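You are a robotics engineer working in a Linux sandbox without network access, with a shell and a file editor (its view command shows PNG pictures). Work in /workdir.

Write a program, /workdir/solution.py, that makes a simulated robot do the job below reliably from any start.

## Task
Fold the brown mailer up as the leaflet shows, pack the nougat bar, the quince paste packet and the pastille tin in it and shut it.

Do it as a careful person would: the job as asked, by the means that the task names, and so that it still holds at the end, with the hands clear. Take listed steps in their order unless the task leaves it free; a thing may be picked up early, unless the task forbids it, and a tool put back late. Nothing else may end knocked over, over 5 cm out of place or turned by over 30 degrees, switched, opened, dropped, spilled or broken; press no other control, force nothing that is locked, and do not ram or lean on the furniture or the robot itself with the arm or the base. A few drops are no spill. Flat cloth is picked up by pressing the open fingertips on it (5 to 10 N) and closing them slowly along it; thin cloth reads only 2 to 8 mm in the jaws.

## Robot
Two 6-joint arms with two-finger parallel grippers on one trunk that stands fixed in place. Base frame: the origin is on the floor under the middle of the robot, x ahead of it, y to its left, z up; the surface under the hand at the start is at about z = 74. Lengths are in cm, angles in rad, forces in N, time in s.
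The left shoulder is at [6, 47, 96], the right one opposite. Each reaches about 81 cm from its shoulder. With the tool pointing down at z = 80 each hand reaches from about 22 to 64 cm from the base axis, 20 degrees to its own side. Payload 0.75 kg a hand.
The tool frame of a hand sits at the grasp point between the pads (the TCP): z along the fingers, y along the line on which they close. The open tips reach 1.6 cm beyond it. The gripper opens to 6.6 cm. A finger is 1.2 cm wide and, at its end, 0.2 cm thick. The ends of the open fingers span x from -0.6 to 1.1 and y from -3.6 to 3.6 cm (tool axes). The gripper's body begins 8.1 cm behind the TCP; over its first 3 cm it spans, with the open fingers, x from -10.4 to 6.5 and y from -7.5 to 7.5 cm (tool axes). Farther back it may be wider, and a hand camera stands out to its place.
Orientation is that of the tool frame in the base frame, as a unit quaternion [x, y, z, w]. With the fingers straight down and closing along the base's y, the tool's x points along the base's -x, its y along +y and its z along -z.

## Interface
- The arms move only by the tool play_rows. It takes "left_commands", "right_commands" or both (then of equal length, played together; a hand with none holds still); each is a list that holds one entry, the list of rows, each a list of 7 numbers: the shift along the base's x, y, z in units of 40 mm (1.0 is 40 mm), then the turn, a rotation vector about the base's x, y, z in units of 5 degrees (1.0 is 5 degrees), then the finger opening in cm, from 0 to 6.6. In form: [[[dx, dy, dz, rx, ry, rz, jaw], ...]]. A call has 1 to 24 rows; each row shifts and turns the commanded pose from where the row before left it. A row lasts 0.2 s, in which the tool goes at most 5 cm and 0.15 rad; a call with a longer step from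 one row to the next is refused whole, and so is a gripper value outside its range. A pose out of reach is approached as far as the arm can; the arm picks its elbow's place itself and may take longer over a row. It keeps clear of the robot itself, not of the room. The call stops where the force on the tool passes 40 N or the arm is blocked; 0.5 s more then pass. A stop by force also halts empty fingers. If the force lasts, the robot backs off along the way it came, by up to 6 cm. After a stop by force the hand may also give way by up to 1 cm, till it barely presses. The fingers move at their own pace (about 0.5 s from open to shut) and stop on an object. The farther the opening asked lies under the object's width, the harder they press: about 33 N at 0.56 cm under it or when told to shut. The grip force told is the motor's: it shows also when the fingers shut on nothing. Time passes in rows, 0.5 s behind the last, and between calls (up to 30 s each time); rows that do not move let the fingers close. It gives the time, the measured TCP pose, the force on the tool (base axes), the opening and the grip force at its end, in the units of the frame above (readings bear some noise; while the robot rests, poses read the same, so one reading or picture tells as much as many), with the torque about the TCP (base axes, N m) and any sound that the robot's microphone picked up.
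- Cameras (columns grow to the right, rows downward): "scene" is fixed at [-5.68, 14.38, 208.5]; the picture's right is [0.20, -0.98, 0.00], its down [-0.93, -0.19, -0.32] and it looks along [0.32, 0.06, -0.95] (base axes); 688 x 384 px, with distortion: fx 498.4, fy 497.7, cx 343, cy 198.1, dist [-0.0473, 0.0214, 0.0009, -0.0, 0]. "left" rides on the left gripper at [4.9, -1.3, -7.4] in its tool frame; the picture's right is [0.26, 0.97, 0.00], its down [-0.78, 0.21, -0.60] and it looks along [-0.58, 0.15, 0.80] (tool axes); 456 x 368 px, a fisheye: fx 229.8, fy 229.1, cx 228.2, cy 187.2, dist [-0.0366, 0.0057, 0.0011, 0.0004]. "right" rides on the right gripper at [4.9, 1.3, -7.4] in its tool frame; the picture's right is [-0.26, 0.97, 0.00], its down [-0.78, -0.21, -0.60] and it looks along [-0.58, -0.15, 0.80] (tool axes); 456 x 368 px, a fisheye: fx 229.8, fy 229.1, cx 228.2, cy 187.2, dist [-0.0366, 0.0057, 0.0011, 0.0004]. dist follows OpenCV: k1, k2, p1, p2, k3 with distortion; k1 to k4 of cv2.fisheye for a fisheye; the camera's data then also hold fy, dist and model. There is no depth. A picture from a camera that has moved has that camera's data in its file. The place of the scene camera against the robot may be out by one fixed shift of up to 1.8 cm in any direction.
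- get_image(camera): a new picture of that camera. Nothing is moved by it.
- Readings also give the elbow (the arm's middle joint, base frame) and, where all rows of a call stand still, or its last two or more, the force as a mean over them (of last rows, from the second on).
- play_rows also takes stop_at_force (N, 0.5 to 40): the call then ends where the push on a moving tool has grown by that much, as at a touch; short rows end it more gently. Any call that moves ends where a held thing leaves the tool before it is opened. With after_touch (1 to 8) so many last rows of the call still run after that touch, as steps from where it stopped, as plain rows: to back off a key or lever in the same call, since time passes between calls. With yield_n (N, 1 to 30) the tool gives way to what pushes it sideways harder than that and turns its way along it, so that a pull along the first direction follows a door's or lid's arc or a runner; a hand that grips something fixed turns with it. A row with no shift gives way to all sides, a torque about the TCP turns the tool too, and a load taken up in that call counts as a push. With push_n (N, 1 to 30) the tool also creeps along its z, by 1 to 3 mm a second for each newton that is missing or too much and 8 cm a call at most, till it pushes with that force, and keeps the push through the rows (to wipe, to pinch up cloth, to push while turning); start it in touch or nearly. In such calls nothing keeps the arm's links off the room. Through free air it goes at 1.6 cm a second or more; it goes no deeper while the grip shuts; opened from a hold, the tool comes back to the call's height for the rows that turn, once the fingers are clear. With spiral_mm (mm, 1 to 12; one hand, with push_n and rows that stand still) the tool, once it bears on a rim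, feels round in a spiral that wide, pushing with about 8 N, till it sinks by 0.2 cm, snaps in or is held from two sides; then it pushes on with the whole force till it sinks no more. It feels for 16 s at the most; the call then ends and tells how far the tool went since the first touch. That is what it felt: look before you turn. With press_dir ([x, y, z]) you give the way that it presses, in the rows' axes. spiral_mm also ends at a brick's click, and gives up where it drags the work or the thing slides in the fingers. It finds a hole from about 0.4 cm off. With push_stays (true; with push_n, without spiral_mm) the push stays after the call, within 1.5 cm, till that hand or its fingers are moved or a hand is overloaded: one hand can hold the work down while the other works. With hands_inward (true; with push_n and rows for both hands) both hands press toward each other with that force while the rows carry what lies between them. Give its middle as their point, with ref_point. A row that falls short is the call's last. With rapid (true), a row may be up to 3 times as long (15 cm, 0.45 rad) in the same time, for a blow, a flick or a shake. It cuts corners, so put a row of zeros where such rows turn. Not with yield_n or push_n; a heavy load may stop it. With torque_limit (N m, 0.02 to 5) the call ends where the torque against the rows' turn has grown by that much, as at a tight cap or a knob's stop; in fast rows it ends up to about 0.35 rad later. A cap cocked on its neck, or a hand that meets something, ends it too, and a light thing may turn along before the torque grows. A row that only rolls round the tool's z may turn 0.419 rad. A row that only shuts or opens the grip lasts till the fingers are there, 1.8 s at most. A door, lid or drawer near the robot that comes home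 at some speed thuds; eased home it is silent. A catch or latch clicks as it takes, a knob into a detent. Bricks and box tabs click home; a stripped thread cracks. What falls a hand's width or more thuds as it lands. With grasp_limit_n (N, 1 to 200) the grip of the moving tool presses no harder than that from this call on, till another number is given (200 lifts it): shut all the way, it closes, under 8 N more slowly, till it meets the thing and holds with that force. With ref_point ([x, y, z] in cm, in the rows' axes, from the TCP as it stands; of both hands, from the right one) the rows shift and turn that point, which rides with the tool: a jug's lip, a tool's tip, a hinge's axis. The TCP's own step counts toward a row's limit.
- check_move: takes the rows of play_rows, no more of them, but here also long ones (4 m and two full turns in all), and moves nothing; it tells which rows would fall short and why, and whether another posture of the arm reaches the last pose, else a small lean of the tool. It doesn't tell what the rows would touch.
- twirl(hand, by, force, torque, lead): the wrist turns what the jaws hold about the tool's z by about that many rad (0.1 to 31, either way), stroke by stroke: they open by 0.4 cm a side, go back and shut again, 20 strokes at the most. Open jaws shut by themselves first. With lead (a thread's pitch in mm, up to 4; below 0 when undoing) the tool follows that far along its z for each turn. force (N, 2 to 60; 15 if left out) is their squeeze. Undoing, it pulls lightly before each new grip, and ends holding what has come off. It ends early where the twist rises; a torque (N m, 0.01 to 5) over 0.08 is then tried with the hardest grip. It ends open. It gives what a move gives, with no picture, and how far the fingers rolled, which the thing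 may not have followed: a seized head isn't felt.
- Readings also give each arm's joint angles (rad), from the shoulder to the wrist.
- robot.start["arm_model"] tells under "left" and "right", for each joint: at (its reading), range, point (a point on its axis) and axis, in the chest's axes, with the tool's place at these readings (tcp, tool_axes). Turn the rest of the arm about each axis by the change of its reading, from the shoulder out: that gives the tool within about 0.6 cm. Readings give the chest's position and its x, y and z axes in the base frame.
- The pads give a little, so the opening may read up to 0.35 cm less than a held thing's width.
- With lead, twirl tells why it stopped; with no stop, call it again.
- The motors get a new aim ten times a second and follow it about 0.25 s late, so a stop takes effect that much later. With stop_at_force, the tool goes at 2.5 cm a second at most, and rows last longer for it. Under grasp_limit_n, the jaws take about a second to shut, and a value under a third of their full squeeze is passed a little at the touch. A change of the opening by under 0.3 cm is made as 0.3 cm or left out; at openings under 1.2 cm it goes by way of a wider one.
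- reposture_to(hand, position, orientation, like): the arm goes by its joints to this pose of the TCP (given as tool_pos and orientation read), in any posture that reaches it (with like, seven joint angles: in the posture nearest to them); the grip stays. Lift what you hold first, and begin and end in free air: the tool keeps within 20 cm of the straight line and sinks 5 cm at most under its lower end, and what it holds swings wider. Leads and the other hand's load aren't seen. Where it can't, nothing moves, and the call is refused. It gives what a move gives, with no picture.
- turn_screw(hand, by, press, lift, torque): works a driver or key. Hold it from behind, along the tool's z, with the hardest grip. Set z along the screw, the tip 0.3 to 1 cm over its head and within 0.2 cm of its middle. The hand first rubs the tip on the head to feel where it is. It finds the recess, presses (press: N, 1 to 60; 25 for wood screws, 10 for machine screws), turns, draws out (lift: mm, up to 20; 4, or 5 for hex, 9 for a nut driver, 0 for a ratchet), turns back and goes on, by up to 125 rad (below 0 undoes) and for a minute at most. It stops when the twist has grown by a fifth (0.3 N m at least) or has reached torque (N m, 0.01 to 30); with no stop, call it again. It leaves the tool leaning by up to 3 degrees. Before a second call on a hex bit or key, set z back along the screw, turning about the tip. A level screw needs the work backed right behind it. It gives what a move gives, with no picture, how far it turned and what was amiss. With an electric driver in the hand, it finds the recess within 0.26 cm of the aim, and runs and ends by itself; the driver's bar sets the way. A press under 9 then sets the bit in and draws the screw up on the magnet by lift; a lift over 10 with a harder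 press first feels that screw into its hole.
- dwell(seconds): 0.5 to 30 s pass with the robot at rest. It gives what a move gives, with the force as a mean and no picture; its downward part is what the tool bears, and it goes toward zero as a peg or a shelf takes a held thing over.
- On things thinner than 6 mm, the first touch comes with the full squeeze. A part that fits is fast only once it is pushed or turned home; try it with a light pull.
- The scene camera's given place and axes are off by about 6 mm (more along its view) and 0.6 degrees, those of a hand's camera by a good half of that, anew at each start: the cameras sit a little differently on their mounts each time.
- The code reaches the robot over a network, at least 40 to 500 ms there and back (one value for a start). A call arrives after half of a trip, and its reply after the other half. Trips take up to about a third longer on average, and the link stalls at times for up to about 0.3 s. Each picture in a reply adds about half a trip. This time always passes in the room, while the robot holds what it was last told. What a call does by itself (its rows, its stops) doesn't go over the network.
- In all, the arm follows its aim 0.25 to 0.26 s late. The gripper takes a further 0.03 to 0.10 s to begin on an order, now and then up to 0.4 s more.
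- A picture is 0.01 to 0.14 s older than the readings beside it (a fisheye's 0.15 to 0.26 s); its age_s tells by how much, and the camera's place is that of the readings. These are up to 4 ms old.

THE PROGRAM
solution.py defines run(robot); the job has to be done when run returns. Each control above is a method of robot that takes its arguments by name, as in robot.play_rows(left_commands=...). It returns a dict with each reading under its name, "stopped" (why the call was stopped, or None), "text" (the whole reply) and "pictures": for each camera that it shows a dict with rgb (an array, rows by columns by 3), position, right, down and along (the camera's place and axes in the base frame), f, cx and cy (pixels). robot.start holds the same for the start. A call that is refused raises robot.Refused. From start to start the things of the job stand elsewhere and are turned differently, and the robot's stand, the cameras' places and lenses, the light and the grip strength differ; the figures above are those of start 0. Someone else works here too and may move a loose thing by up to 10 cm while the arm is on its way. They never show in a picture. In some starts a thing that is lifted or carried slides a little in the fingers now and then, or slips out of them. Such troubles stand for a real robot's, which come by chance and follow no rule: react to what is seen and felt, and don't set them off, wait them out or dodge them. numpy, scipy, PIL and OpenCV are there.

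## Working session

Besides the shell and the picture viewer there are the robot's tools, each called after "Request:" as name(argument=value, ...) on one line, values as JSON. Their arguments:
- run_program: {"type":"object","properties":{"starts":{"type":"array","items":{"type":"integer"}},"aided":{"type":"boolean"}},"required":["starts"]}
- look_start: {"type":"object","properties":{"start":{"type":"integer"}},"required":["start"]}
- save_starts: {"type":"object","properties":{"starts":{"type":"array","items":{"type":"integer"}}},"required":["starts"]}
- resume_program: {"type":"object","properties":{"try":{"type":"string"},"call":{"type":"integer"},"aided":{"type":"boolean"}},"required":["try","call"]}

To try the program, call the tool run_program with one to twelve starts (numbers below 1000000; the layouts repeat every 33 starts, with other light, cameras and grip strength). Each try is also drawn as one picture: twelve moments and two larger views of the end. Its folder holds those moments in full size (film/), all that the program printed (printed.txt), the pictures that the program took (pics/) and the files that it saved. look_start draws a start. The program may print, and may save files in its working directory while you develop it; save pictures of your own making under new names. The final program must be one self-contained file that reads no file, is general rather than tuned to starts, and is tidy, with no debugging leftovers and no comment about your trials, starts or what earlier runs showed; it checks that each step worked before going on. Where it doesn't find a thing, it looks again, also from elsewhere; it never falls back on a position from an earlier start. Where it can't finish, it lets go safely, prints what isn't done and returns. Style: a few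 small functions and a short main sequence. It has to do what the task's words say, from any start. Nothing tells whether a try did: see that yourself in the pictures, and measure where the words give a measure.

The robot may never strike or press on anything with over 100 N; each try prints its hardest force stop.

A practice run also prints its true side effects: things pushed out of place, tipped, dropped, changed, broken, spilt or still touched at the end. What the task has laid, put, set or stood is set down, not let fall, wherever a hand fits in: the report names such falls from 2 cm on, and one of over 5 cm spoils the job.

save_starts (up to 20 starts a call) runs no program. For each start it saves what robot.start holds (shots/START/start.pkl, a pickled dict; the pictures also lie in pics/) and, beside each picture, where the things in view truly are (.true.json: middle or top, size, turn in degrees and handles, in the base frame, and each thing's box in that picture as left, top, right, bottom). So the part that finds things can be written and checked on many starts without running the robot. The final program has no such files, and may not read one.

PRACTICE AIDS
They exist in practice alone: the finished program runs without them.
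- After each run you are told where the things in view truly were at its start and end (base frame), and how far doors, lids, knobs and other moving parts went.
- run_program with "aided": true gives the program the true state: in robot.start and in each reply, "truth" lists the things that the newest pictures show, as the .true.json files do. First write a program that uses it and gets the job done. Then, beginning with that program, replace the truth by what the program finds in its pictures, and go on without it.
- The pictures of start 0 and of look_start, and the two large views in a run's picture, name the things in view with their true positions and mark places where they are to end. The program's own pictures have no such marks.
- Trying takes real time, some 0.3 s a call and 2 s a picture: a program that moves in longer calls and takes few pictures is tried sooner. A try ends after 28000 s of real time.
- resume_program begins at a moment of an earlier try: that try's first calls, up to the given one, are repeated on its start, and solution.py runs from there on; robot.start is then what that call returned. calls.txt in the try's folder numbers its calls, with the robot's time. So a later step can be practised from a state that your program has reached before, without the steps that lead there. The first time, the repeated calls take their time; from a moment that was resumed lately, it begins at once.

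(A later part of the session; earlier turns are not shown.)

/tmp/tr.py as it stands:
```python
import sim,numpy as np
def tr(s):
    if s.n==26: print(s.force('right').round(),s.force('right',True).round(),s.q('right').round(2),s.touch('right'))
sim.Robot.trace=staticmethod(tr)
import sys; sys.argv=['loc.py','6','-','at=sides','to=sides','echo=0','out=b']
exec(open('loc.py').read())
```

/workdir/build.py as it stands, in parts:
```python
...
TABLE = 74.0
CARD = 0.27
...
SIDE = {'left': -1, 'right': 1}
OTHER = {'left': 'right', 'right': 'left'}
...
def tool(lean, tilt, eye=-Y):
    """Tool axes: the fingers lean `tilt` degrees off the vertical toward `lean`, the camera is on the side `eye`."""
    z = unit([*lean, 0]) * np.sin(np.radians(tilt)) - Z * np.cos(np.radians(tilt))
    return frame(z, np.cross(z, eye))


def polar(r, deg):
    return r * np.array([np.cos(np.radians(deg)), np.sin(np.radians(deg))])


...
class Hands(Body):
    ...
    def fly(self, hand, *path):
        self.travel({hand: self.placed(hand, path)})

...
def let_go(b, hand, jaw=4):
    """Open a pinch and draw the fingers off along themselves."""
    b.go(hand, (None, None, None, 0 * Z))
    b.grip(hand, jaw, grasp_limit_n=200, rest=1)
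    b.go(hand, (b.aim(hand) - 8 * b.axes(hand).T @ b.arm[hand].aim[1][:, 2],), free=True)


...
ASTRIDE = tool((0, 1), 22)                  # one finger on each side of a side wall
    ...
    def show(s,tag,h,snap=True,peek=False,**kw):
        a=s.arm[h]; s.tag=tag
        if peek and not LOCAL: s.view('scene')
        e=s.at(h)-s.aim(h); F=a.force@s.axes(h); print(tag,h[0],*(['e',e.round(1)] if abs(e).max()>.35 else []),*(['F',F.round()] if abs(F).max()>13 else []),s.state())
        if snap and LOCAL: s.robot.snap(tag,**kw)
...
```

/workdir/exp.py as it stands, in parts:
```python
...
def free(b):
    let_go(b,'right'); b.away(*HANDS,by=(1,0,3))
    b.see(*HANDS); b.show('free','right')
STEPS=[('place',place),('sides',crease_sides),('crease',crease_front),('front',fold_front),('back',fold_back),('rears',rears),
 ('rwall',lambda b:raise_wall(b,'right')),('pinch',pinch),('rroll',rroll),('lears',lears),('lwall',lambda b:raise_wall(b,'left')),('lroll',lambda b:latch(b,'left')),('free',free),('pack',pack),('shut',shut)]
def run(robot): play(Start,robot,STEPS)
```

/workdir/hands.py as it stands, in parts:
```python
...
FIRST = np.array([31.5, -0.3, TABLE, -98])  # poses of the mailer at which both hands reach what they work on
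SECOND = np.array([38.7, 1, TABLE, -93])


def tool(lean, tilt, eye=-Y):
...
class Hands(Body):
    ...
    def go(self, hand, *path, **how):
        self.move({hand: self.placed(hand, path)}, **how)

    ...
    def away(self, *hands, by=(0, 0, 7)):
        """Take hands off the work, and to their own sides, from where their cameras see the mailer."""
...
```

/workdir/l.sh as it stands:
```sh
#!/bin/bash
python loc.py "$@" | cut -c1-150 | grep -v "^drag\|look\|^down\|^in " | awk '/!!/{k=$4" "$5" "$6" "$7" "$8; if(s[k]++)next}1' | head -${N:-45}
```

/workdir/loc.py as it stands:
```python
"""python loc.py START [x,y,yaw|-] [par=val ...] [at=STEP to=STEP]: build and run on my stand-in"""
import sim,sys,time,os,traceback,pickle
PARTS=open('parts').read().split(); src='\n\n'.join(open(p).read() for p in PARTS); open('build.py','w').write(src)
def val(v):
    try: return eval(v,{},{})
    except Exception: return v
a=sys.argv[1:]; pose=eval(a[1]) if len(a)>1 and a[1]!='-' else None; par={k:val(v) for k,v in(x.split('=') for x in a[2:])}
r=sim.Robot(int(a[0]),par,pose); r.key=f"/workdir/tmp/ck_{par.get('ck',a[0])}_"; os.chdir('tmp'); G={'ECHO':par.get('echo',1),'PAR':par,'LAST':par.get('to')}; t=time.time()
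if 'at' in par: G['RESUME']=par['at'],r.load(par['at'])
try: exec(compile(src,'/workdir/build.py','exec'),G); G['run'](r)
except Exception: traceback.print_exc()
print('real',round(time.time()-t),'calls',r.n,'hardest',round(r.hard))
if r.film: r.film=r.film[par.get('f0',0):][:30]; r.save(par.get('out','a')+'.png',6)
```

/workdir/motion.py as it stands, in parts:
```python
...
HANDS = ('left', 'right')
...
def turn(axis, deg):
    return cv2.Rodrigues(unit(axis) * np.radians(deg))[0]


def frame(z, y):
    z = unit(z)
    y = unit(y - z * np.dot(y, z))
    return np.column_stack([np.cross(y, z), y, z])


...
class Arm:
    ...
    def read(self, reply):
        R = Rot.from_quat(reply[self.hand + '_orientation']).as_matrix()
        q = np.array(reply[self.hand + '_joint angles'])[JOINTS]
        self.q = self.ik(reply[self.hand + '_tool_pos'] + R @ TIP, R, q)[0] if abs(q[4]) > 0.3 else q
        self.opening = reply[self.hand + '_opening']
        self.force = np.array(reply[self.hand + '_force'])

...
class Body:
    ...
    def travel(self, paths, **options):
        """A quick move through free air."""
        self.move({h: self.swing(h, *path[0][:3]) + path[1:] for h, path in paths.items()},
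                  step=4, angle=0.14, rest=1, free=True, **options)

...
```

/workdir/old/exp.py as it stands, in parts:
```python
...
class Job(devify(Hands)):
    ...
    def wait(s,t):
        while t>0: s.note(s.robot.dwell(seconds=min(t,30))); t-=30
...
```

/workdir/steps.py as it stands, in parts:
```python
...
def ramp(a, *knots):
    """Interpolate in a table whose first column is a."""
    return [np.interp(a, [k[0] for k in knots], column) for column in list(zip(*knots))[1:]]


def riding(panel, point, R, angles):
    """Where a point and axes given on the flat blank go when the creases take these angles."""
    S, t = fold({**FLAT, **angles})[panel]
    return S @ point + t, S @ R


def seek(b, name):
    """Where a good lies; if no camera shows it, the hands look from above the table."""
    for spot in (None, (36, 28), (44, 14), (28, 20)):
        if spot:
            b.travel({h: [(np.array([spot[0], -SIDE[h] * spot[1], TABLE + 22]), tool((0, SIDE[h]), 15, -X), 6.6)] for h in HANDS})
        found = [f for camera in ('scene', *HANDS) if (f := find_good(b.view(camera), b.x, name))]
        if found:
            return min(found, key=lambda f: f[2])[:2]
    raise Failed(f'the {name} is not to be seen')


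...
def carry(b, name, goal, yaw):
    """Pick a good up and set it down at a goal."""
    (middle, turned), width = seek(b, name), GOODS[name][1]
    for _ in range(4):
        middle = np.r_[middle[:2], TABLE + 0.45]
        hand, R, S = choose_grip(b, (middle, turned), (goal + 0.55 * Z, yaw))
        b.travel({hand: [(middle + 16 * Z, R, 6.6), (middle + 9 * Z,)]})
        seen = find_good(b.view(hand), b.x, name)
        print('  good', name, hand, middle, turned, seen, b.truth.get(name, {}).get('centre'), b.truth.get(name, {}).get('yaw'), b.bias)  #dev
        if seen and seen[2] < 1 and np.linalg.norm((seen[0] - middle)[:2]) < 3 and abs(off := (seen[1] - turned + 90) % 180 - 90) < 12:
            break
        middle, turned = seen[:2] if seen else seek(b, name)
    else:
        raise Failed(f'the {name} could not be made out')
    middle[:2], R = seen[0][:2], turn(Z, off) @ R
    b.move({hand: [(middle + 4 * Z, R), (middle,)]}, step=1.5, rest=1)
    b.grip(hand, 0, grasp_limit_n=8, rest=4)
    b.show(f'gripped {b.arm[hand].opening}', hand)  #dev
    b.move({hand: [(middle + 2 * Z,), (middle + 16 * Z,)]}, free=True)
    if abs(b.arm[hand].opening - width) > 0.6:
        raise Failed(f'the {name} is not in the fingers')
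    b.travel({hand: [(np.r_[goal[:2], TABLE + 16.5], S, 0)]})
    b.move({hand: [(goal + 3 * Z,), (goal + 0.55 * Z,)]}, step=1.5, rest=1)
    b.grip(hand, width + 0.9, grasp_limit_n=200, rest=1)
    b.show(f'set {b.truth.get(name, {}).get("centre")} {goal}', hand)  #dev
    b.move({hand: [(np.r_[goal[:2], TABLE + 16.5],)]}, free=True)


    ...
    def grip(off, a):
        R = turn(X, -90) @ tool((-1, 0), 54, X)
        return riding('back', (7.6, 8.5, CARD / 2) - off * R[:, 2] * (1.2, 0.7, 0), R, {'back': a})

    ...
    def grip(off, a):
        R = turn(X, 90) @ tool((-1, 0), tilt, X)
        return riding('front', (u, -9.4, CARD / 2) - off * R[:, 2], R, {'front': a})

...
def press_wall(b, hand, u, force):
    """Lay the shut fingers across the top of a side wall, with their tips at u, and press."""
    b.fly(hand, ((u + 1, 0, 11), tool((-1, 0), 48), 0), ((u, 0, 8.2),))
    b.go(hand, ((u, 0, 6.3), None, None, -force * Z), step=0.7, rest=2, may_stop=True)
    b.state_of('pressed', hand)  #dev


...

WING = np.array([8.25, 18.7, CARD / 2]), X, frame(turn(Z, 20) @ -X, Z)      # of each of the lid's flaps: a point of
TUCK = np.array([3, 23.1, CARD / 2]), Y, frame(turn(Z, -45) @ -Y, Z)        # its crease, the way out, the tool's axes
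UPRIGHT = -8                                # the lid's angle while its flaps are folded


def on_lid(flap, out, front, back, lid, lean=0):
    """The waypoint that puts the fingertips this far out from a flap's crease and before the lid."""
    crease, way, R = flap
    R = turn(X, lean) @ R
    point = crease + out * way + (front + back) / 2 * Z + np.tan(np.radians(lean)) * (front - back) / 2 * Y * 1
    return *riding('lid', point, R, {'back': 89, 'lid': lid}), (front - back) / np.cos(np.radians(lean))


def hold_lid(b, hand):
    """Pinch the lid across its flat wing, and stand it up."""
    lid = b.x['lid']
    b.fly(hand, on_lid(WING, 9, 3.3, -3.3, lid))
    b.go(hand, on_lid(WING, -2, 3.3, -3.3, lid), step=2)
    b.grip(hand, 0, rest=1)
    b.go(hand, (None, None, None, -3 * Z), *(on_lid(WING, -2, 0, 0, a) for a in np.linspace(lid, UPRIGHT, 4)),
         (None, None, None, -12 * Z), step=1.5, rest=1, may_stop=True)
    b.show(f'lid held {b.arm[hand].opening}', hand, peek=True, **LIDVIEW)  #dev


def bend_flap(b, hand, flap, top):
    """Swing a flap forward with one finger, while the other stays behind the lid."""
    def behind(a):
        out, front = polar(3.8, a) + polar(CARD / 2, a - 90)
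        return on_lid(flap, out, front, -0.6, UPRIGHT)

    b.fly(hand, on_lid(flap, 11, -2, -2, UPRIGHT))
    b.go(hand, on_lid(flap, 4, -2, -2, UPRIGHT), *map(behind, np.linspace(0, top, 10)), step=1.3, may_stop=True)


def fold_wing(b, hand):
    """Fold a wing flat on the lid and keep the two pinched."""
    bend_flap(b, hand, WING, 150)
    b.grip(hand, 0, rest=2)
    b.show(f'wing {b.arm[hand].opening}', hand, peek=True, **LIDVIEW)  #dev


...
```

```bash
cd /workdir; cat sim.py; cat tr.py; cat sv.py; cat rp.py; cat vt2.py
```

```text
"""My own MuJoCo stand-in for the robot and the mailer (guessed physics), to debug paths before a real try."""
import os; os.environ['OPENBLAS_NUM_THREADS']='1'; os.environ['OMP_NUM_THREADS']='1'
import pickle,sys,copy,time,numpy as np,mujoco,cv2
from scipy.spatial.transform import Rotation as Rot
from cam import truth
G={}; exec(open('/workdir/motion.py').read(),G); exec(open('/workdir/vision.py').read(),G)
Arm,PANELS,CREASES,TIP,JOINTS,turn,frame=(G[k] for k in 'Arm PANELS CREASES TIP JOINTS turn frame'.split())
KP=np.array([350,265,227,60,60,30.]); FR=KP*G['SLACK']; HANDS=('left','right')
GOODS={'nougat bar':(.06,'.75 .62 .12'),'quince paste packet':(.05,'.9 .4 .16'),'pastille tin':(.05,'.36 .24 .6')}
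PAR=dict(soft=.7,my=0.55,fric=.1,rho=0.045,top=178,mu=0.45,muf=1.0,neg=-120,roll=100)
f=lambda a,s=1:' '.join(f'{v*s:.6g}' for v in np.ravel(a))
quat=lambda R:f(np.roll(Rot.from_matrix(R).as_quat(),1))
def xml(start,T,par):
    A='';B='';ACT='';EQ=''
    for sg in(-1,1):
        A+=f'<mesh name="fin{sg}" vertex="{f([(x,sg*y,z) for z,xs,ys in((1.6,(-.15,.95),(0,.15)),(-3.4,(-1.8,1.9),(.4,2.5)),(-5,(-2.3,2.9),(.5,2.9)),(-8.1,(-3.2,2.5),(.8,3.6))) for x in xs for y in ys],.01)}"/>'
    for h in HANDS:
        a=Arm(start,h); s=''; tcp=a.tip0-a.R0@TIP; prev=np.zeros(3); col='contype="2" conaffinity="1" rgba=".2 .2 .21 1" mass="0" margin="0"'
        for j in range(6):
            s+=f'<body pos="{f(a.points[j]-prev,.01)}" gravcomp="1"><inertial pos="0 0 0" mass=".4" diaginertia=".002 .002 .002"/><joint name="{h}{j}" axis="{f(a.axes[j])}" ref="{a.q0[j]}" armature="{KP[j]*6e-4}" damping="{KP[j]*.1}" frictionloss="{FR[j]}" solreffriction=".004 1" solimpfriction=".999 .9999 .001"/>'; prev=a.points[j]
            if j in(1,3,4): s+=f'<geom name="{h} link{j}" type="capsule" size=".03" fromto="{f(a.points[j-(j==3)]-prev,.01)} {f(a.points[j+1]-prev,.01)}" {col}/>'
            ACT+=f'<position name="{h}{j}" joint="{h}{j}" kp="{KP[j]}"/>'
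        s+=f'<body name="{h}" pos="{f(tcp-prev,.01)}" quat="{quat(a.R0)}" gravcomp="1"><geom name="{h} rail" type="box" size=".024 .076 .016" pos="-.008 0 -.096" {col}/><geom name="{h} motor" type="box" size=".028 .03 .03" pos="0 0 -.125" {col}/><geom name="{h} d405" type="box" size=".04 .022 .016" pos="-.064 0 -.098" {col}/><geom name="{h} eye" type="box" size=".017 .018 .019" pos=".05 {.013*(1 if h=="right" else -1)} -.089" {col} group="3"/>'
        for sg in(-1,1):
            s+=f'<body gravcomp="1"><inertial pos="0 0 0" mass=".05" diaginertia="1e-4 1e-4 1e-4"/><joint name="{h}f{sg}" type="slide" axis="0 {sg} 0" armature=".5" damping="150" range="-.001 .034"/><geom name="{h} finger{sg}" type="mesh" mesh="fin{sg}" {col} friction="{par["muf"]}" condim="4"/></body>'
        EQ+=f'<joint joint1="{h}f1" joint2="{h}f-1" solref=".003 1" solimp=".99 .999 .001"/>'; ACT+=f'<position name="{h}f" joint="{h}f1" kp="23000" forcerange="-66 66"/>'
        B+=s+'</body>'*7
    def panel(n,origin):
        nonlocal A
        p,o=PANELS[n]; here=np.array([*o[0],.135]) if p else np.zeros(3); area=cv2.contourArea(o.astype(np.float32)); L=np.linalg.norm(o[1]-o[0]); MY=par['my']*L/100; K=MY/.26
        attr=f'name="{n}" mass="{area*par["rho"]/1000}" rgba=".68 .56 .39 1" friction="{par["mu"]}" contype="1" conaffinity="1"'
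        if len(o)==4 and 'inner' not in n or n=='tuck': g=f'<geom type="box" pos="{f(np.r_[(o.max(0)+o.min(0))/2,.135]-here,.01)}" size="{f(np.r_[(o.max(0)-o.min(0))/2,.135],.01)}" {attr} {"group=%r"%"3" if n=="tuck" else ""}/>'
        else: g=f'<geom type="mesh" mesh="{n}" {attr}/>'
        A+=f'<mesh name="{n}" vertex="{f([np.r_[q,w]-here for q in o for w in(0,.27)],.01)}"/>'
        if n=='tuck': g+='<geom type="mesh" mesh="tuck" contype="0" conaffinity="0" mass="0" rgba=".68 .56 .39 1"/>'
        kids=''.join(panel(c,here) for c in PANELS if PANELS[c][0]==n)
        if not p: return g+kids
        hi=par['roll'] if n.endswith((' top',' inner')) else par['top']
        return f'<body name="{n}" pos="{f(here-origin,.01)}"><joint name="{n}" axis="{f([*(o[1]-o[0]),0])}" stiffness="{K}" damping="{MY*.12}" armature="1e-5" frictionloss="{MY*par["fric"]}" solreffriction=".004 1" solimpfriction=".9999 .9999 .001" range="{f(np.radians([par["neg"],hi]))}" solreflimit=".004 1" solimplimit=".99 .999 .001"/>{g}{kids}</body>'
    m=T['brown mailer']; B+=f'<body name="base" pos="{f([*m["centre"][:2],74],.01)}" quat="{quat(turn([0,0,1],m["yaw"]))}"><freejoint name="base"/>{panel("base",None)}</body>'
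    for s,sg in(('left',-1),('right',1)): EQ+=f'<connect name="{s} tab" site1="{s} a" site2="{s} b" active="false" solref=".02 1"/>'; B=B.replace(f'<joint name="{s} inner"',f'<site name="{s} a" pos="{sg*.0642} {-sg*.054} 0"/><joint name="{s} inner"').replace('<freejoint name="base"/>',f'<freejoint name="base"/><site name="{s} b" pos="{sg*.0867} 0 .00225"/>')
    for n,(ms,c) in GOODS.items():
        t=T[n]; B+=f'<body name="{n}" pos="{f(t["centre"],.01)}" quat="{quat(turn([0,0,1],t["yaw"]))}"><freejoint name="{n}"/><geom name="{n}" type="box" size="{f(t["size"],.005)}" mass="{ms}" rgba="{c} 1" friction=".5" contype="1" conaffinity="1"/></body>'
    return f'''<mujoco><compiler angle="radian"/><option timestep=".001" integrator="implicitfast" cone="elliptic" impratio="10"/><default><geom solref=".003 1" solimp=".98 .999 .001" friction=".3"/></default><asset>{A}</asset><worldbody>
    <geom name="table" type="plane" size="2 2 .1" pos="0 0 .74" rgba=".58 .58 .6 1" contype="1" conaffinity="1"/><geom name="platform" type="box" size=".2 .6 .03" pos="-.04 0 .803" rgba=".18 .18 .19 1" contype="0" conaffinity="0"/>{B}</worldbody><equality>{EQ}</equality><actuator>{ACT}</actuator></mujoco>'''
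RAYS={}
def rays(c):
    key=(c['model'],c['f'],c['cx'])
    if key not in RAYS:
        H,W=c['rgb'].shape[:2]; u,v=np.meshgrid(np.arange(W),np.arange(H)); K=np.array([[c['f'],0,c['cx']],[0,c['fy'],c['cy']],[0,0,1]])
        if c['model']=='fisheye':
            a,b=(u-c['cx'])/c['f'],(v-c['cy'])/c['fy']; r=np.hypot(a,b)+1e-9; t=r.copy(); k=c['dist']
            for _ in range(8): t=r/np.polyval([k[3],k[2],k[1],k[0],1],t*t)
            RAYS[key]=np.dstack([a/r*np.sin(t),b/r*np.sin(t),np.cos(t)]),r<1.0
        else:
            p=cv2.undistortPoints(np.dstack([u,v]).reshape(-1,1,2).astype(float),K,np.array(c['dist'])).reshape(H,W,2); RAYS[key]=np.dstack([p,0*u+1]),u>=0
    return RAYS[key]
class Robot:
    class Refused(Exception): pass
    def __init__(s,i,par={},pose=None,seed=0,pics=True):
        st=pickle.load(open(f'/workdir/shots/{i%33}/start.pkl','rb')); T=truth(i%33); s.par={**PAR,**par}; s.rng=r=np.random.default_rng(i+seed)
        for n in GOODS: T.setdefault(n,dict(truth(0)[n],centre=[60,-20,74.8]))
        if pose:
            T['brown mailer'].update(centre=[pose[0],pose[1],74.1],yaw=pose[2])
            for n,c in zip(GOODS,((30,52),(28,-45),(42,50))): T[n].update(centre=[*c,74.8])
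        s.m=m=mujoco.MjModel.from_xml_string(xml(st,T,s.par)); s.d=d=mujoco.MjData(m); s.arm={h:Arm(st,h) for h in HANDS}; s.st=st; s.pics=pics
        s.qi={h:[m.joint(f'{h}{j}').qposadr[0] for j in range(6)] for h in HANDS}; s.ci=np.array([m.joint(n).qposadr[0] for n in CREASES]); s.ji=np.array([m.joint(n).id for n in CREASES]); s.K0=m.jnt_stiffness[s.ji].copy(); s.top=np.array([np.zeros(len(CREASES)),np.full(len(CREASES),.26)])
        s.zero={h:r.normal(size=6)*np.radians([.4,.2,.3,.6,1.5,.8]) for h in HANDS}; s.mount={h:r.normal(size=3)*[.3,.22,.4] for h in HANDS}; s.scene=r.normal(size=6)*[.7,.7,.7,.006,.006,.006]
        s.cmd={};s.qc={};s.jaw={};s.cam={};s.stay={h:None for h in HANDS}; s.film=[]; s.warned=set(); s.n=0; s.hard=0
        for h,a in s.arm.items():
            s.qc[h]=a.q.copy(); p,R,_=a.fk(a.q); s.cmd[h]=(p-R@TIP,R); s.jaw[h]=6.6; d.qpos[s.qi[h]]=a.q+s.zero[h]
            for sg in(-1,1): d.joint(f'{h}f{sg}').qpos=.033
            c=st['pictures'][h]; s.cam[h]=(c['position']-s.cmd[h][0])@R,R.T@np.array([c[k] for k in('right','down','along')]).T
        s.run(.3); s.start={**st,**s.rep(),'pictures':{c:s.picture(c) for c in('left','right','scene')}}
    def store(s,name,mark):
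        d=s.d; pickle.dump((mark,{k:getattr(d,k).copy() for k in('qpos','qvel','ctrl','eq_active','qacc_warmstart')},d.time,s.top,s.cmd,s.qc,s.jaw),open(s.key+name+'.pkl','wb'))
    def load(s,name):
        mark,D,s.d.time,s.top,s.cmd,s.qc,s.jaw=pickle.load(open(s.key+name+'.pkl','rb'))
        for k,v in D.items(): getattr(s.d,k)[:]=v
        s.crease(); mujoco.mj_forward(s.m,s.d); return mark
    def crease(s):
        q=s.d.qpos[s.ci]; ref,lim=s.top; need=np.maximum(.21,abs(q)*.4+np.minimum(.24,.1+abs(q)*.13)); y=(abs(q-ref)>need)&((q*ref<0)|(abs(q)>abs(ref))); ref[y]=np.clip(ref,q-need,q+need)[y]; lim[y]=np.maximum(lim,need)[y]
        slow=np.maximum(.21,need-.17); y=(abs(q-ref)>slow)&(abs(q)>abs(ref))&(q*ref>=0); ref[y]+=(np.clip(ref,q-slow,q+slow)-ref)[y]*.01/6
        K=s.K0*(.26/lim)**s.par['soft']; s.m.qpos_spring[s.ci]=ref; s.m.jnt_stiffness[s.ji]=K; s.m.dof_frictionloss[s.m.jnt_dofadr[s.ji]]=K*np.minimum(.08,lim*.25)
    def q(s,h): return s.d.qpos[s.qi[h]]-s.zero[h]
    def force(s,h,real=False):
        p,R,J=s.arm[h].fk(s.q(h)); J=J.copy(); J[:3]=(J[:3]+np.cross(J[3:].T,-R@TIP).T)/100
        tau=s.d.qfrc_constraint[s.qi[h]]
        M=lambda t:np.linalg.solve(J@J.T+np.diag([0,0,0,1,1,1])*1e-3+1e-6*np.eye(6),J@t)[:3]; f=M(.7*np.clip(tau,-FR,FR))
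        return M(np.sign(tau)*np.maximum(abs(tau)-FR*1.05,0))+(0 if real else f*min(1,22/(np.linalg.norm(f)+1e-9)))
    def run(s,t):
        m,d=s.m,s.d
        for _ in range(round(t/.02)):
            for h in HANDS:
                i=m.actuator(f'{h}0').id; goal=s.qc[h]+s.zero[h]; d.ctrl[i:i+6]=goal if d.time==0 else d.ctrl[i:i+6]+(goal-d.ctrl[i:i+6])*.17
                j=(s.jaw[h]-.56*(s.jaw[h]<.05))/200; d.ctrl[i+6]=j if d.time==0 else d.ctrl[i+6]+np.clip(j-d.ctrl[i+6],-.0014,.0014)
                if s.jaw[h]<.05 and d.joint(f'{h}f1').qpos[0]<.0002: d.ctrl[i+6]=0
            mujoco.mj_step(m,d,10); s.crease(); mujoco.mj_step(m,d,10); s.crease()
            for side in HANDS:
                e=m.equality(side+' tab').id
                if not d.eq_active[e] and np.linalg.norm(d.site(side+' a').xpos-d.site(side+' b').xpos)<.003: d.eq_active[e]=1; s.sound+=' a click'
        for c in d.contact:
            a,b=sorted([m.geom(c.geom1).name,m.geom(c.geom2).name],key=lambda n:not n.endswith(('rail','motor','d405','eye','link1','link3','link4')))
            if a.endswith(('rail','motor','d405','eye','link1','link3','link4')) and c.dist<0: s.warn(f'{a} touches {b}')
    sound=''; trace=None
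    def touch(s,prefix):
        out={}; w=np.zeros(6); b=s.d.body('base'); B=b.xmat.reshape(3,3)
        for i,c in enumerate(s.d.contact):
            n=[s.m.geom(c.geom1).name,s.m.geom(c.geom2).name]
            for k in(0,1):
                if n[k].startswith(prefix):
                    mujoco.mj_contactForce(s.m,s.d,i,w); F=(c.frame.reshape(3,3).T@w[:3])*(1 if k==0 else -1); o=out.setdefault(n[1-k],[np.zeros(3),None]); o[0]+=F@B; o[1]=((c.pos-b.xpos)*100)@B
        return ' '.join(f'{n}:{F.round(1)}@{p.round(2)}' for n,(F,p) in out.items())
    def warn(s,w):
        if (w,s.n//3) not in s.warned: s.warned.add((w,s.n//3)); print(f'   !! call {s.n}: {w}')
    def clear(s):
        m=s.m; P=lambda h:[m.geom(f'{h} {n}').id for n in('rail','motor','d405','eye','finger1','finger-1','link3','link4')]
        for A,B,w in((P('left'),P('right'),'hands'),(P('left')+P('right'),[m.geom('platform').id],'platform')):
            x,a,b=min((mujoco.mj_geomDistance(m,s.d,a,b,.04,None),a,b) for a in A for b in B)
            if x<.03: s.warn(f'near {m.geom(a).name} / {m.geom(b).name} {int(x*100)}')
        x,a,b=min((mujoco.mj_geomDistance(m,s.d,a,b,.02,None),a,b) for h in HANDS for a in P(h)[:4] for b in (m.geom('table').id,m.geom('quince paste packet').id))
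        if x<.012: s.warn(f'low {m.geom(a).name} / {m.geom(b).name} {x*100:.1f}')
    def aim(s,h,p,R):
        a=s.arm[h]; q,miss=a.ik(p+R@TIP,R,s.qc[h])
        if miss>.1 or not a.allows(q): s.warn(f'{h} out of reach {q.round(2)}'); return False
        if abs(q-s.qc[h]).max()>.25: s.warn(f'{h} fast joints {q.round(2)}')
        s.qc[h]=q; s.cmd[h]=(p,R); return True
    def play_rows(s,left_commands=None,right_commands=None,push_n=None,press_dir=None,push_stays=False,grasp_limit_n=None,**kw):
        rows={h:r[0] for h,r in zip(HANDS,(left_commands,right_commands)) if r}; s.n+=1; s.sound=''; stopped=None; text=''
        for h in rows:
            s.stay[h]=None
            if grasp_limit_n: s.m.actuator(f'{h}f').forcerange[0]=-2*min(33,grasp_limit_n)
        def creep(h):
            R=s.cmd[h][1]; w=np.array(press_dir if press_dir is not None else R[:,2],float); w/=np.linalg.norm(w); F=-s.force(h,True)@w
            return w*(max(.16,push_n*.02) if abs(F)<.5 else np.clip((push_n-F)*.02,-.25,.25)),F
        for _ in range(30 if push_n else 0):
            c={h:creep(h) for h in rows}
            if all(F>.7*push_n for _,F in c.values()): break
            for h in rows: s.aim(h,s.cmd[h][0]+c[h][0],s.cmd[h][1])
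            s.run(.1)
        for k in range(len(next(iter(rows.values())))):
            for half in range(2):
                for h,r in rows.items():
                    row=np.array(r[k]); p,R=s.cmd[h]; p=p+row[:3]*2; s.jaw[h]=row[6]; assert np.linalg.norm(row[:3])<=1.2501 and np.linalg.norm(row[3:6])*5<=8.6
                    if push_n: p=p+creep(h)[0]
                    if not s.aim(h,p,Rot.from_rotvec(np.radians(row[3:6])*2.5).as_matrix()@R): text='out of reach'
                s.run(.1)
                if s.trace and half: s.trace(s)
            s.clear(); F=max(np.linalg.norm(s.force(h)) for h in rows); s.hard=max(s.hard,F)
            if F>40: stopped=f'force in row {k}'; s.warn(stopped)
            if stopped or text:
                for h in (HANDS if stopped else rows): s.qc[h]=s.q(h); p,R,_=s.arm[h].fk(s.qc[h]); s.cmd[h]=(p-R@TIP,R)
                break
        s.run(.8); return s.rep(stopped,text+s.sound)
    def dwell(s,seconds): s.run(seconds); return s.rep()
    def truth(s):
        d=s.d; out=[]
        for n,name in [('base','brown mailer')]+[(n,n) for n in GOODS]:
            b=d.body(n); R=b.xmat.reshape(3,3); out.append(dict(name=name,centre=[round(float(v),1) for v in b.xpos*100+R[:,2]*.135*(n=='base')],yaw=np.degrees(np.arctan2(R[1,0],R[0,0])),tilt=np.degrees(np.arccos(min(1,R[2,2])))))
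        for n in CREASES:
            name={'front':'front wall','back':'back wall','tuck':'tuck flap'}.get(n,n).replace('outer','outer wall').replace(' top',' wall top').replace('inner','inner wall').replace('wing','lid wing')
            out.append(dict(name='brown mailer '+name,now=float(np.degrees(d.joint(n).qpos[0]))))
        return out
    def rep(s,stopped=None,text=''):
        r=dict(time_s=round(s.d.time,1),text=text,stopped=stopped,truth=s.truth(),pictures={})
        for h,a in s.arm.items():
            p,R,_=a.fk(s.q(h)); q=np.zeros(7); q[JOINTS]=s.q(h); o=s.d.joint(f'{h}f1').qpos[0]*200
            r.update({h+'_tool_pos':p-R@TIP,h+'_orientation':Rot.from_matrix(R).as_quat(),h+'_joint angles':q.round(3),h+'_opening':round(max(0,o),2),h+'_force':s.force(h),h+'_grasp_force':min(33,max(0,(o-s.jaw[h])*59))})
        return r
    def render(s,eye,D,groups=(1,1,1,0,0,0)):
        H,W=D.shape[:2]; n=H*W; g=np.zeros(n,np.int32); dist=np.zeros(n); nm=np.zeros(3*n)
        mujoco.mj_multiRay(s.m,s.d,np.array(eye)/100,np.ascontiguousarray(D).ravel(),np.array(groups,np.uint8),True,-1,g,dist,nm,n,5.)
        nm=nm.reshape(n,3); L=np.array([.35,-.45,.82]); shade=.62+.2*nm[:,2]+.28*np.maximum(nm@L,0)
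        return (np.where(g[:,None]<0,.7,s.m.geom_rgba[g,:3]*shade[:,None])*255).reshape(H,W,3)
    def picture(s,name):
        c=dict(s.st['pictures'][name]); D,ok=rays(c)
        if name=='scene': eye=np.array(c['position'])+s.scene[:3]; A=Rot.from_rotvec(s.scene[3:]).as_matrix()@np.array([c[k] for k in('right','down','along')]).T
        else:
            p,R,_=s.arm[name].fk(s.q(name)); c['position']=p-R@TIP+R@s.cam[name][0]; c['right'],c['down'],c['along']=(R@s.cam[name][1]).T
            b=s.d.body(name); R=b.xmat.reshape(3,3); eye=b.xpos*100+R@(s.cam[name][0]+s.mount[name]+[0,0,.0]); A=R@s.cam[name][1]
        c['rgb']=(s.render(eye,D@A.T)*ok[...,None]+s.rng.normal(size=D.shape)*2).clip(0,255).astype(np.uint8); return c
    def get_image(s,camera): s.n+=1; s.run(.2); return {**s.rep(),'pictures':{camera:s.picture(camera)}}
    def snap(s,tag,eye=(38,-34,30),at=(5,0,6),zoom=1.0):
        b=s.d.body('base'); R=b.xmat.reshape(3,3); B=turn([0,0,1],np.degrees(np.arctan2(R[1,0],R[0,0]))); z=B@(np.array(at)-eye); z=z/np.linalg.norm(z); x=np.cross(z,[0,0,1]); x/=np.linalg.norm(x)
        u,v=np.meshgrid(np.linspace(-.4,.4,300)/zoom,np.linspace(-.32,.32,240)/zoom); im=s.render(b.xpos*100+B@eye,z+u[...,None]*x+v[...,None]*np.cross(z,x),(1,1,1,1,0,0))
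        im=im.clip(0,255).astype(np.uint8); im[cv2.Canny(im,12,30)>0]//=2; im=np.ascontiguousarray(im[:,:,::-1]); cv2.putText(im,tag[:34],(3,12),0,.42,(0,0,160),1); s.film.append(im)
    def save(s,path,cols=5):
        F=s.film+[s.film[0]*0]*(-len(s.film)%cols); cv2.imwrite(path,np.vstack([np.hstack(F[k:k+cols]) for k in range(0,len(F),cols)]))
if __name__=='__main__':
    t=time.time(); r=Robot(0,pose=(35,0,-90)); print(time.time()-t); t=time.time(); r.run(5); print(time.time()-t); r.snap('a'); print(time.time()-t)
    cv2.imwrite('tmp/a.png',np.hstack([r.start['pictures']['right']['rgb'][:,:,::-1],r.start['pictures']['scene']['rgb'][:368,:,::-1],cv2.resize(r.film[0],(460,368))])); print(r.truth()[:6])
"""python tr.py CALL HAND loc-args: trace contacts in one call"""
import sim,sys,numpy as np
n,h=eval(sys.argv[1]),sys.argv[2]; n=n if isinstance(n,tuple) else (n,)
def tr(s):
    if s.n in n: print(s.n,s.force(h).round(),s.q(h).round(2),s.touch(h+' finger'),s.touch((h+' rail',h+' d405',h+' eye',h+' motor')))
sim.Robot.trace=staticmethod(tr)
sys.argv=['loc.py']+sys.argv[3:]+['echo=0','out=b']
exec(open('loc.py').read())
"""python sv.py RUN t0 t1 [cams] [n]: montage of the views taken in that time span"""
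import sys,pickle
exec(open('rp.py').read().split("if __name__")[0])
ims=[]
for run in sys.argv[1].split(','):
  D=pickle.load(open(f'runs/{run}/views.pkl','rb')); cams=sys.argv[4] if len(sys.argv)>4 else 's'; last=None
  for s in D['shots']:
    if float(sys.argv[2])<=s['t']<=float(sys.argv[3]) and s['cam'][0] in cams:
        im=cv2.imdecode(s['pic']['rgb'],1)
        if s['cam']=='scene':
            v=View('scene',{**s['pic'],'rgb':im}); c=v.camera(s['x']); m=np.array([*s['truth']['brown mailer']['centre'][:2],78]); p=v.project(c,m); r=int(s['pic']['f']*30/np.linalg.norm(m-c[0]))
            im=cv2.resize(cv2.getRectSubPix(im,(2*r,int(1.6*r)),tuple(map(float,p))),(456,368),interpolation=cv2.INTER_CUBIC)
        im=(255*(im[:,:,::-1]/255.)**.7).astype(np.uint8).copy(); cv2.putText(im,f"{run[-2:]} {s['t']:.0f} {s['tag'][:14]}",(3,14),0,.5,(0,0,255),1); ims.append(im)
n=int(sys.argv[5]) if len(sys.argv)>5 else 4; ims=ims[:3*n]; ims+=[ims[0]*0]*(-len(ims)%n)
cv2.imwrite('tmp/a.png',np.vstack([np.hstack(ims[k:k+n]) for k in range(0,len(ims),n)]))
import pickle,numpy as np
for p in ('motion.py','vision.py','hands.py'): exec(open(p).read())
st=pickle.load(open('shots/6/start.pkl','rb'))
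np.set_printoptions(precision=2,suppress=True)
def post(hand,p,R,pose=(38.7,1,74,-93)):
    B=turn(Z,pose[3])*[SIDE[hand],1,1]; a=Arm(st,hand); return a.posture(pose[:3]+B@np.array(p,float),B@R*[1,SIDE[hand],1])
if __name__=='__main__':
  for h in HANDS:
    for eye in (-Y,Y):
        print(h,eye,[post(h,p,tool((-1,.45),44,eye)) for p in ((19,9,7),(12.6,6.4,1.6),(9,2,2),(5.4,4.7,1.3))])
exec(open('rp.py').read().split("if __name__")[0])
from cam import truth
import time
for i in range(33):
    st=pickle.load(open(f'shots/{i}/start.pkl','rb')); T=truth(i); x=unknown(); t=time.time()
    V=[View(c,st['pictures'][c],None if c=='scene' else Arm(st,c),grey(st['pictures'][c])) for c in ('scene','left','right')]
    m=T['brown mailer']; p=find_blank(V,x); line=f"{i:2} blank {(p-[*m['centre'][:2],74,m['yaw']])[[0,1,3]].round(1)}".ljust(28)
    for n in GOODS:
        F=[(f,v.name) for v in V if (f:=find_good(v,x,n))]
        if not F: line+=' | none'.ljust(30); continue
        f,c=min(F,key=lambda a:a[0][2]); d=f[0][:2]-T[n]['centre'][:2]; worst=max(np.hypot(*(g[0][:2]-T[n]['centre'][:2])) for g,_ in F)
        line+=f" | {c[0]} {d[0]:4.1f} {d[1]:4.1f} {(f[1]-T[n]['yaw']+90)%180-90:3.0f} q{f[2]:.1f} w{worst:.0f}".ljust(30)
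    print(line,round(time.time()-t,1))
```

View /workdir/start0/pics/000_scene.png

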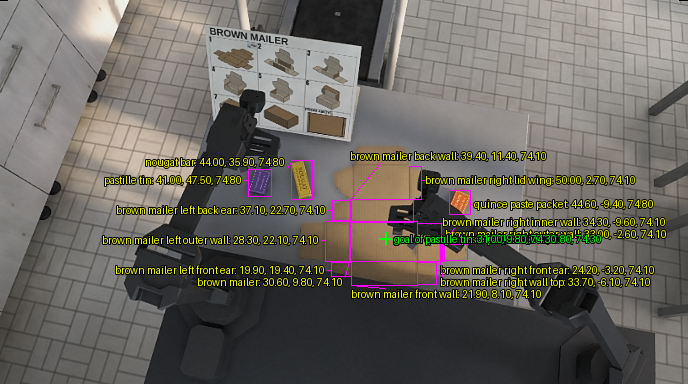

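```bash
cd /workdir; python - <<'E'
s=open('steps.py').read()
s=s.replace('''def seek(b, name):''','''def aside(b, *hands):
    """Take hands high up to their own sides, where they are in nobody's way."""
    b.travel({h: [(np.array([34, -SIDE[h] * 36, TABLE + 24]), tool((0, SIDE[h]), 8, X), 6.6)] for h in hands})


def seek(b, name):''')
s=s.replace('''        b.travel({hand: [(middle + 16 * Z, R, 6.6), (middle + 9 * Z,)]})
''','''        aside(b, OTHER[hand])
        b.travel({hand: [(middle + 16 * Z, R, 6.6), (middle + 9 * Z,)]})
''')
open('steps.py','w').write(s)
E
N=70 ./l.sh 26 - at=pack to=pack ck=t
```

```text
== pack 242 487
  good nougat bar left [24.72 37.12 74.45] 155.77225494384766 (array([24.71, 36.96,  0.  ]), 156.19405364990234, np.float64(0.26512451171875107)) [24.
   !! call 8: near left eye / platform 2
gripped 3.6 l F [ 3.  2. 15.]  
set [40.3, 0.6, 75.1] [40.31  0.48 74.27] l  
  good quince paste packet right [ 49.   -22.8   74.45] 0.0 (array([ 48.8, -22.8,   0. ]), 180.0, np.float64(0.10000000000000053)) [48.6, -22.9, 74.8]
gripped 4.5 r  
set [40.2, 0.4, 76.7] [40.31  0.48 75.87] r  
  good pastille tin left [43.3  45.   74.45] 90.0 (array([45.25, 45.01,  0.  ]), 5.710593223571777, np.float64(0.2637718200683592)) [45.0, 44.9, 74.8]
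  good pastille tin left [45.25 45.01 74.45] 5.710593223571777 (array([45.38, 45.17,  0.  ]), 6.009006023406982, np.float64(0.26512374877929723)) [45.
gripped 4.8 l  
set [40.3, 0.8, 78.3] [40.31  0.48 77.47] l  
== shut 293 599
time 598.9
real 17 calls 51 hardest 24
```

```bash
cd /workdir; N=70 ./l.sh 26 - at=shut ck=t
```

```text
== shut 293 599
FAILED the left hand cannot reach [52.  6. 85.] 0.0 [ 0.39  1.22  0.74  1.38  1.48 -0.99]
failed r  lid=-55 Lw=3
time 602.7
real 1 calls 1 hardest 22
```

View /workdir/tmp/a.png

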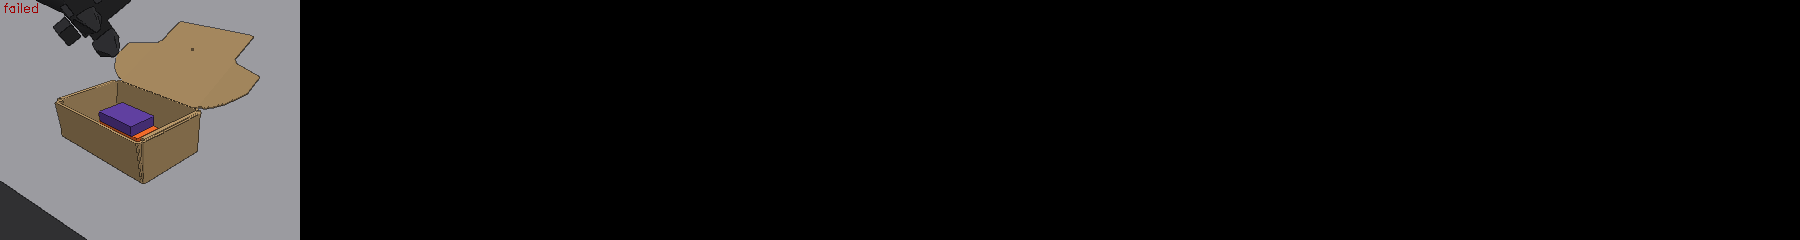

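```bash
cd /workdir; python - <<'E'
s=open('hands.py').read()
s=s.replace('''SECOND = np.array([38.7, 1, TABLE, -93])
''','''SECOND = np.array([38.7, 1, TABLE, -93])
THIRD = np.array([33.5, 0, TABLE, -90])
''')
open('hands.py','w').write(s)
s=open('exp.py').read()
s=s.replace('''    let_go(b,'right'); b.away(*HANDS,by=(1,0,3))
''','''    b.away('left',by=(1,0,3)); b.go('right',(None,None,None,0*Z)); b.x['pose']=THIRD; b.go('right',((9,-0.5,3),ASTRIDE),step=1.5,rest=1)
    let_go(b,'right'); b.away('right',by=(1,0,3))
''')
open('exp.py','w').write(s)
E
N=70 ./l.sh 26 - at=free ck=t
```

```text
== free 234 479
free r  Ri=92
== pack 246 494
  good nougat bar left [24.71 37.11 74.45] 155.65890502929688 (array([24.7 , 36.95,  0.  ]), 156.16126251220703, np.float64(0.26558074951172017)) [24.
   !! call 20: near left eye / platform 2
   !! call 20: near left finger-1 / platform 0
gripped 3.6 l F [ 3.  2. 15.]  
set [33.2, -0.4, 75.1] [33.23 -0.17 74.27] l  
  good quince paste packet right [ 49.   -22.8   74.45] 0.0 (array([ 48.8, -22.8,   0. ]), 180.0, np.float64(0.10000000000000053)) [48.6, -22.9, 74.8]
gripped 4.5 r  Lw=8
set [33.2, -0.1, 76.7] [33.23 -0.17 75.87] r  
  good pastille tin left [45.41 44.95 74.45] 3.3664605617523193 (array([45.38, 45.18,  0.  ]), 5.710593223571777, np.float64(0.2557815551757816)) [45.
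gripped 4.8 l  
set [33.2, -0.5, 78.3] [33.23 -0.17 77.47] l  
== shut 292 597
lid held 0.23 l e [ 0.  -0.1 -0.5]  B=91 lid=-11 Lw=4
   !! call 65: left link4 touches left wing
wing 0.36 r box[ 0.5 -0.5  3.3] Rw=178 Lw=9
wing 0.34 l box[ 1.   0.1 -0.8] B=88 lid=-8 Lw=178
tuck l e [-0.2  0.   0.7] box[ 1.   0.1 -0.6] lid=-11 tuck=113 Lw=101
pressed 0 z6.7 r e [-0.1 -0.   0.4] F [ 9. -7. 28.] box[ 1.4 -0.2  2.1] B=91 lid=-16 Rt=87 Ri=90 Rw=107
wedged l e [-0.3  0.1  0.7] box[ 1.4 -0.2  2.1] 
FAILED the left hand cannot reach [32.  3. 87.] 0.0 [ 0.99  0.31  2.1   2.42  0.2  -3.17]
failed r e [-0.1 -0.   0.4] F [ 9. -7. 28.] box[ 1.4 -0.2  2.1] 
time 660.1
real 54 calls 84 hardest 33
```

View /workdir/tmp/a.png

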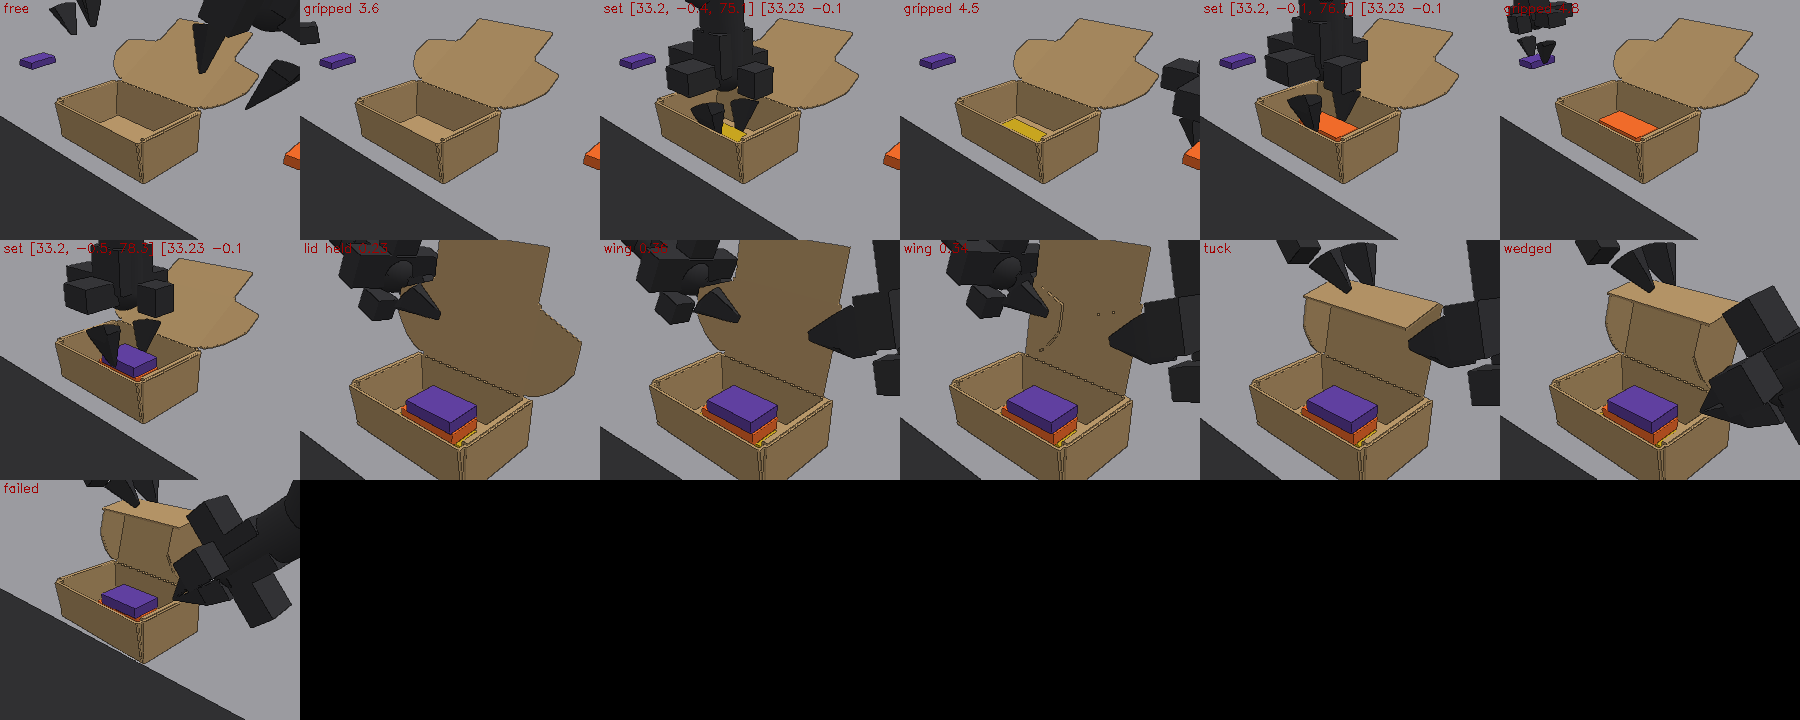

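```bash
cd /workdir; python - <<'E'
s=open('steps.py').read()
i=s.index("WING = np.array")
s=s[:i]+'''WING = np.array([8.25, 18.7, CARD / 2]), X, frame(turn(Z, 20) @ -X, Z)      # of each of the lid's flaps: a point of
TUCK = np.array([3, 23.1, CARD / 2]), Y, frame(turn(Z, -45) @ -Y, Z)        # its crease, the way out, the tool's axes
UPRIGHT = -8                                # the lid's angle while its flaps are folded


def on_lid(flap, out, front, back, lid=UPRIGHT):
    """The waypoint that puts the fingertips this far out from a flap's crease and before the lid."""
    crease, way, R = flap
    return *riding('lid', crease + out * way + (front + back) / 2 * Z, R, {'back': 89, 'lid': lid}), front - back


def hold_lid(b, hand):
    """Pinch the lid across its flat wing, and stand it up."""
    lid = b.x['lid']
    b.fly(hand, on_lid(WING, 9, 3.3, -3.3, lid))
    b.go(hand, on_lid(WING, -2, 3.3, -3.3, lid), step=2)
    b.grip(hand, 0, rest=1)
    b.go(hand, (None, None, None, -3 * Z), *(on_lid(WING, -2, 0, 0, a) for a in np.linspace(lid, UPRIGHT, 4)),
         (None, None, None, -12 * Z), step=1.5, rest=1, may_stop=True)
    b.show(f'lid held {b.arm[hand].opening}', hand, peek=True, **LIDVIEW)  #dev


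def bend_flap(b, hand, flap, top):
    """Swing a flap forward with one finger, while the other stays behind the lid."""
    def behind(a):
        return on_lid(flap, *(polar(3.8, a) + polar(CARD / 2, a - 90)), -0.6)

    b.fly(hand, on_lid(flap, 10, -2, -2))
    b.go(hand, on_lid(flap, 4, -2, -2), *map(behind, np.linspace(0, top, 10)), step=1.3, may_stop=True)


def fold_wing(b, hand):
    """Fold a wing flat on the lid and keep the two pinched."""
    bend_flap(b, hand, WING, 150)
    b.grip(hand, 0, rest=2)
    b.show(f'wing {b.arm[hand].opening}', hand, peek=True, **LIDVIEW)  #dev


def wedge(lid):
    """The waypoint with one fingertip on the lid and the other bending the tuck, till that is inside the front wall."""
    back, jaw, lean, slant = ramp(lid, (UPRIGHT, 1.7, 3.8, 0, 45), (20, 2.2, 3.6, 10, 30), (50, 2.9, 3.3, 22, 12),
                                  (68, 3.1, 3.2, 28, 5), (72, 3.1, 6, 35, 5), (91, 2.6, 6, 75, 5))
    R = turn(X, -lean) @ frame(turn(Z, -slant) @ -Y, Z)
    return *riding('lid', (3, 23.1 - back, 0) + R[:, 1] * jaw / 2, R, {'back': 89, 'lid': lid}), jaw


def fold_flaps(b):
    hold_lid(b, 'left')
    fold_wing(b, 'right')
    b.go('right', (None, None, None, -12 * Z), may_stop=True)
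    let_go(b, 'left', 5)
    b.go('left', on_lid(WING, 10, 2.5, -2.5), free=True)
    fold_wing(b, 'left')
    b.wait(12)
    let_go(b, 'left', 6)


def shut(b):
    bend_flap(b, 'left', TUCK, 116)
    b.show('tuck', 'left', peek=True, **LIDVIEW)  #dev
    let_go(b, 'right', 5)
    press_wall(b, 'right', 8.2, 12)
    b.show('wedged', 'left', peek=True, **LIDVIEW)  #dev
    b.go('left', *map(wedge, np.linspace(UPRIGHT, 50, 7)), step=1.2, may_stop=True)
    b.show('lid 50', 'left', peek=True, **LIDVIEW)  #dev
    b.go('left', *map(wedge, (59, 68)), step=1, may_stop=True)
    b.show('lid 68', 'left', peek=True, **LIDVIEW)  #dev
    b.go('right', (None, None, None, 0 * Z), ((12, 0, 10),), free=True)
    b.go('left', *map(wedge, (72, 78, 84, 91)), (None, None, None, -7 * Z), step=1, may_stop=True)
    b.show('home', 'left', peek=True, **LIDVIEW)  #dev
    b.wait(15)
    b.away(*HANDS, by=(1, 0, 6))
    b.show('shut', 'left', peek=True, **LIDVIEW)  #dev
LIDVIEW = dict(eye=(30, -30, 32), at=(0, 2, 10), zoom=1.1)  #dev
'''
open('steps.py','w').write(s)
s=open('exp.py').read()
s=s.replace("('shut',shut)","('flaps',fold_flaps),('shut',shut)")
open('exp.py','w').write(s)
E
cp tmp/ck_t_shut.pkl tmp/ck_t_flaps.pkl; N=70 ./l.sh 26 - at=flaps ck=t
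```

```text
== flaps 292 597
lid held 0.23 l e [ 0.  -0.1 -0.5]  B=91 lid=-11 Lw=4
   !! call 7: left link4 touches left wing
wing 0.36 r box[ 0.5 -0.5  3.3] Rw=178 Lw=9
wing 0.34 l box[ 1.1  0.1 -0.8] B=88 lid=-8 Lw=178
== shut 312 654
tuck l e [-0.2  0.   0.7] box[ 0.9  0.  -0.2] lid=-11 tuck=113 Lw=106
pressed 0 z6.7 r e [-0.1 -0.   0.4] F [ 9. -7. 28.] box[ 1.3 -0.2  2.1] B=91 lid=-16 Rt=87 Ri=90 Rw=107
wedged l e [-0.3  0.1  0.7] box[ 1.3 -0.2  2.1] 
lid 50 l e [-0.3 -0.3  0.7] F [17. -8. 10.] box[ 0.9 -0.2  4.1] B=83 lid=54
lid 68 l F [14. -5.  8.] box[ 0.7 -0.1  5.2] lid=74
   !! call 29: near left rail / platform 0
home l e [-0.3  0.3  1. ] F [12. -5. 21.] box[1.5 0.  3.3]t6 lid=93 tuck=84
shut l box[ 2.4 -0.5  0.8] Rt=84 Lt=84 Ri=93 Li=93
== last 326 702
time 702.1
real 51 calls 32 hardest 33
```

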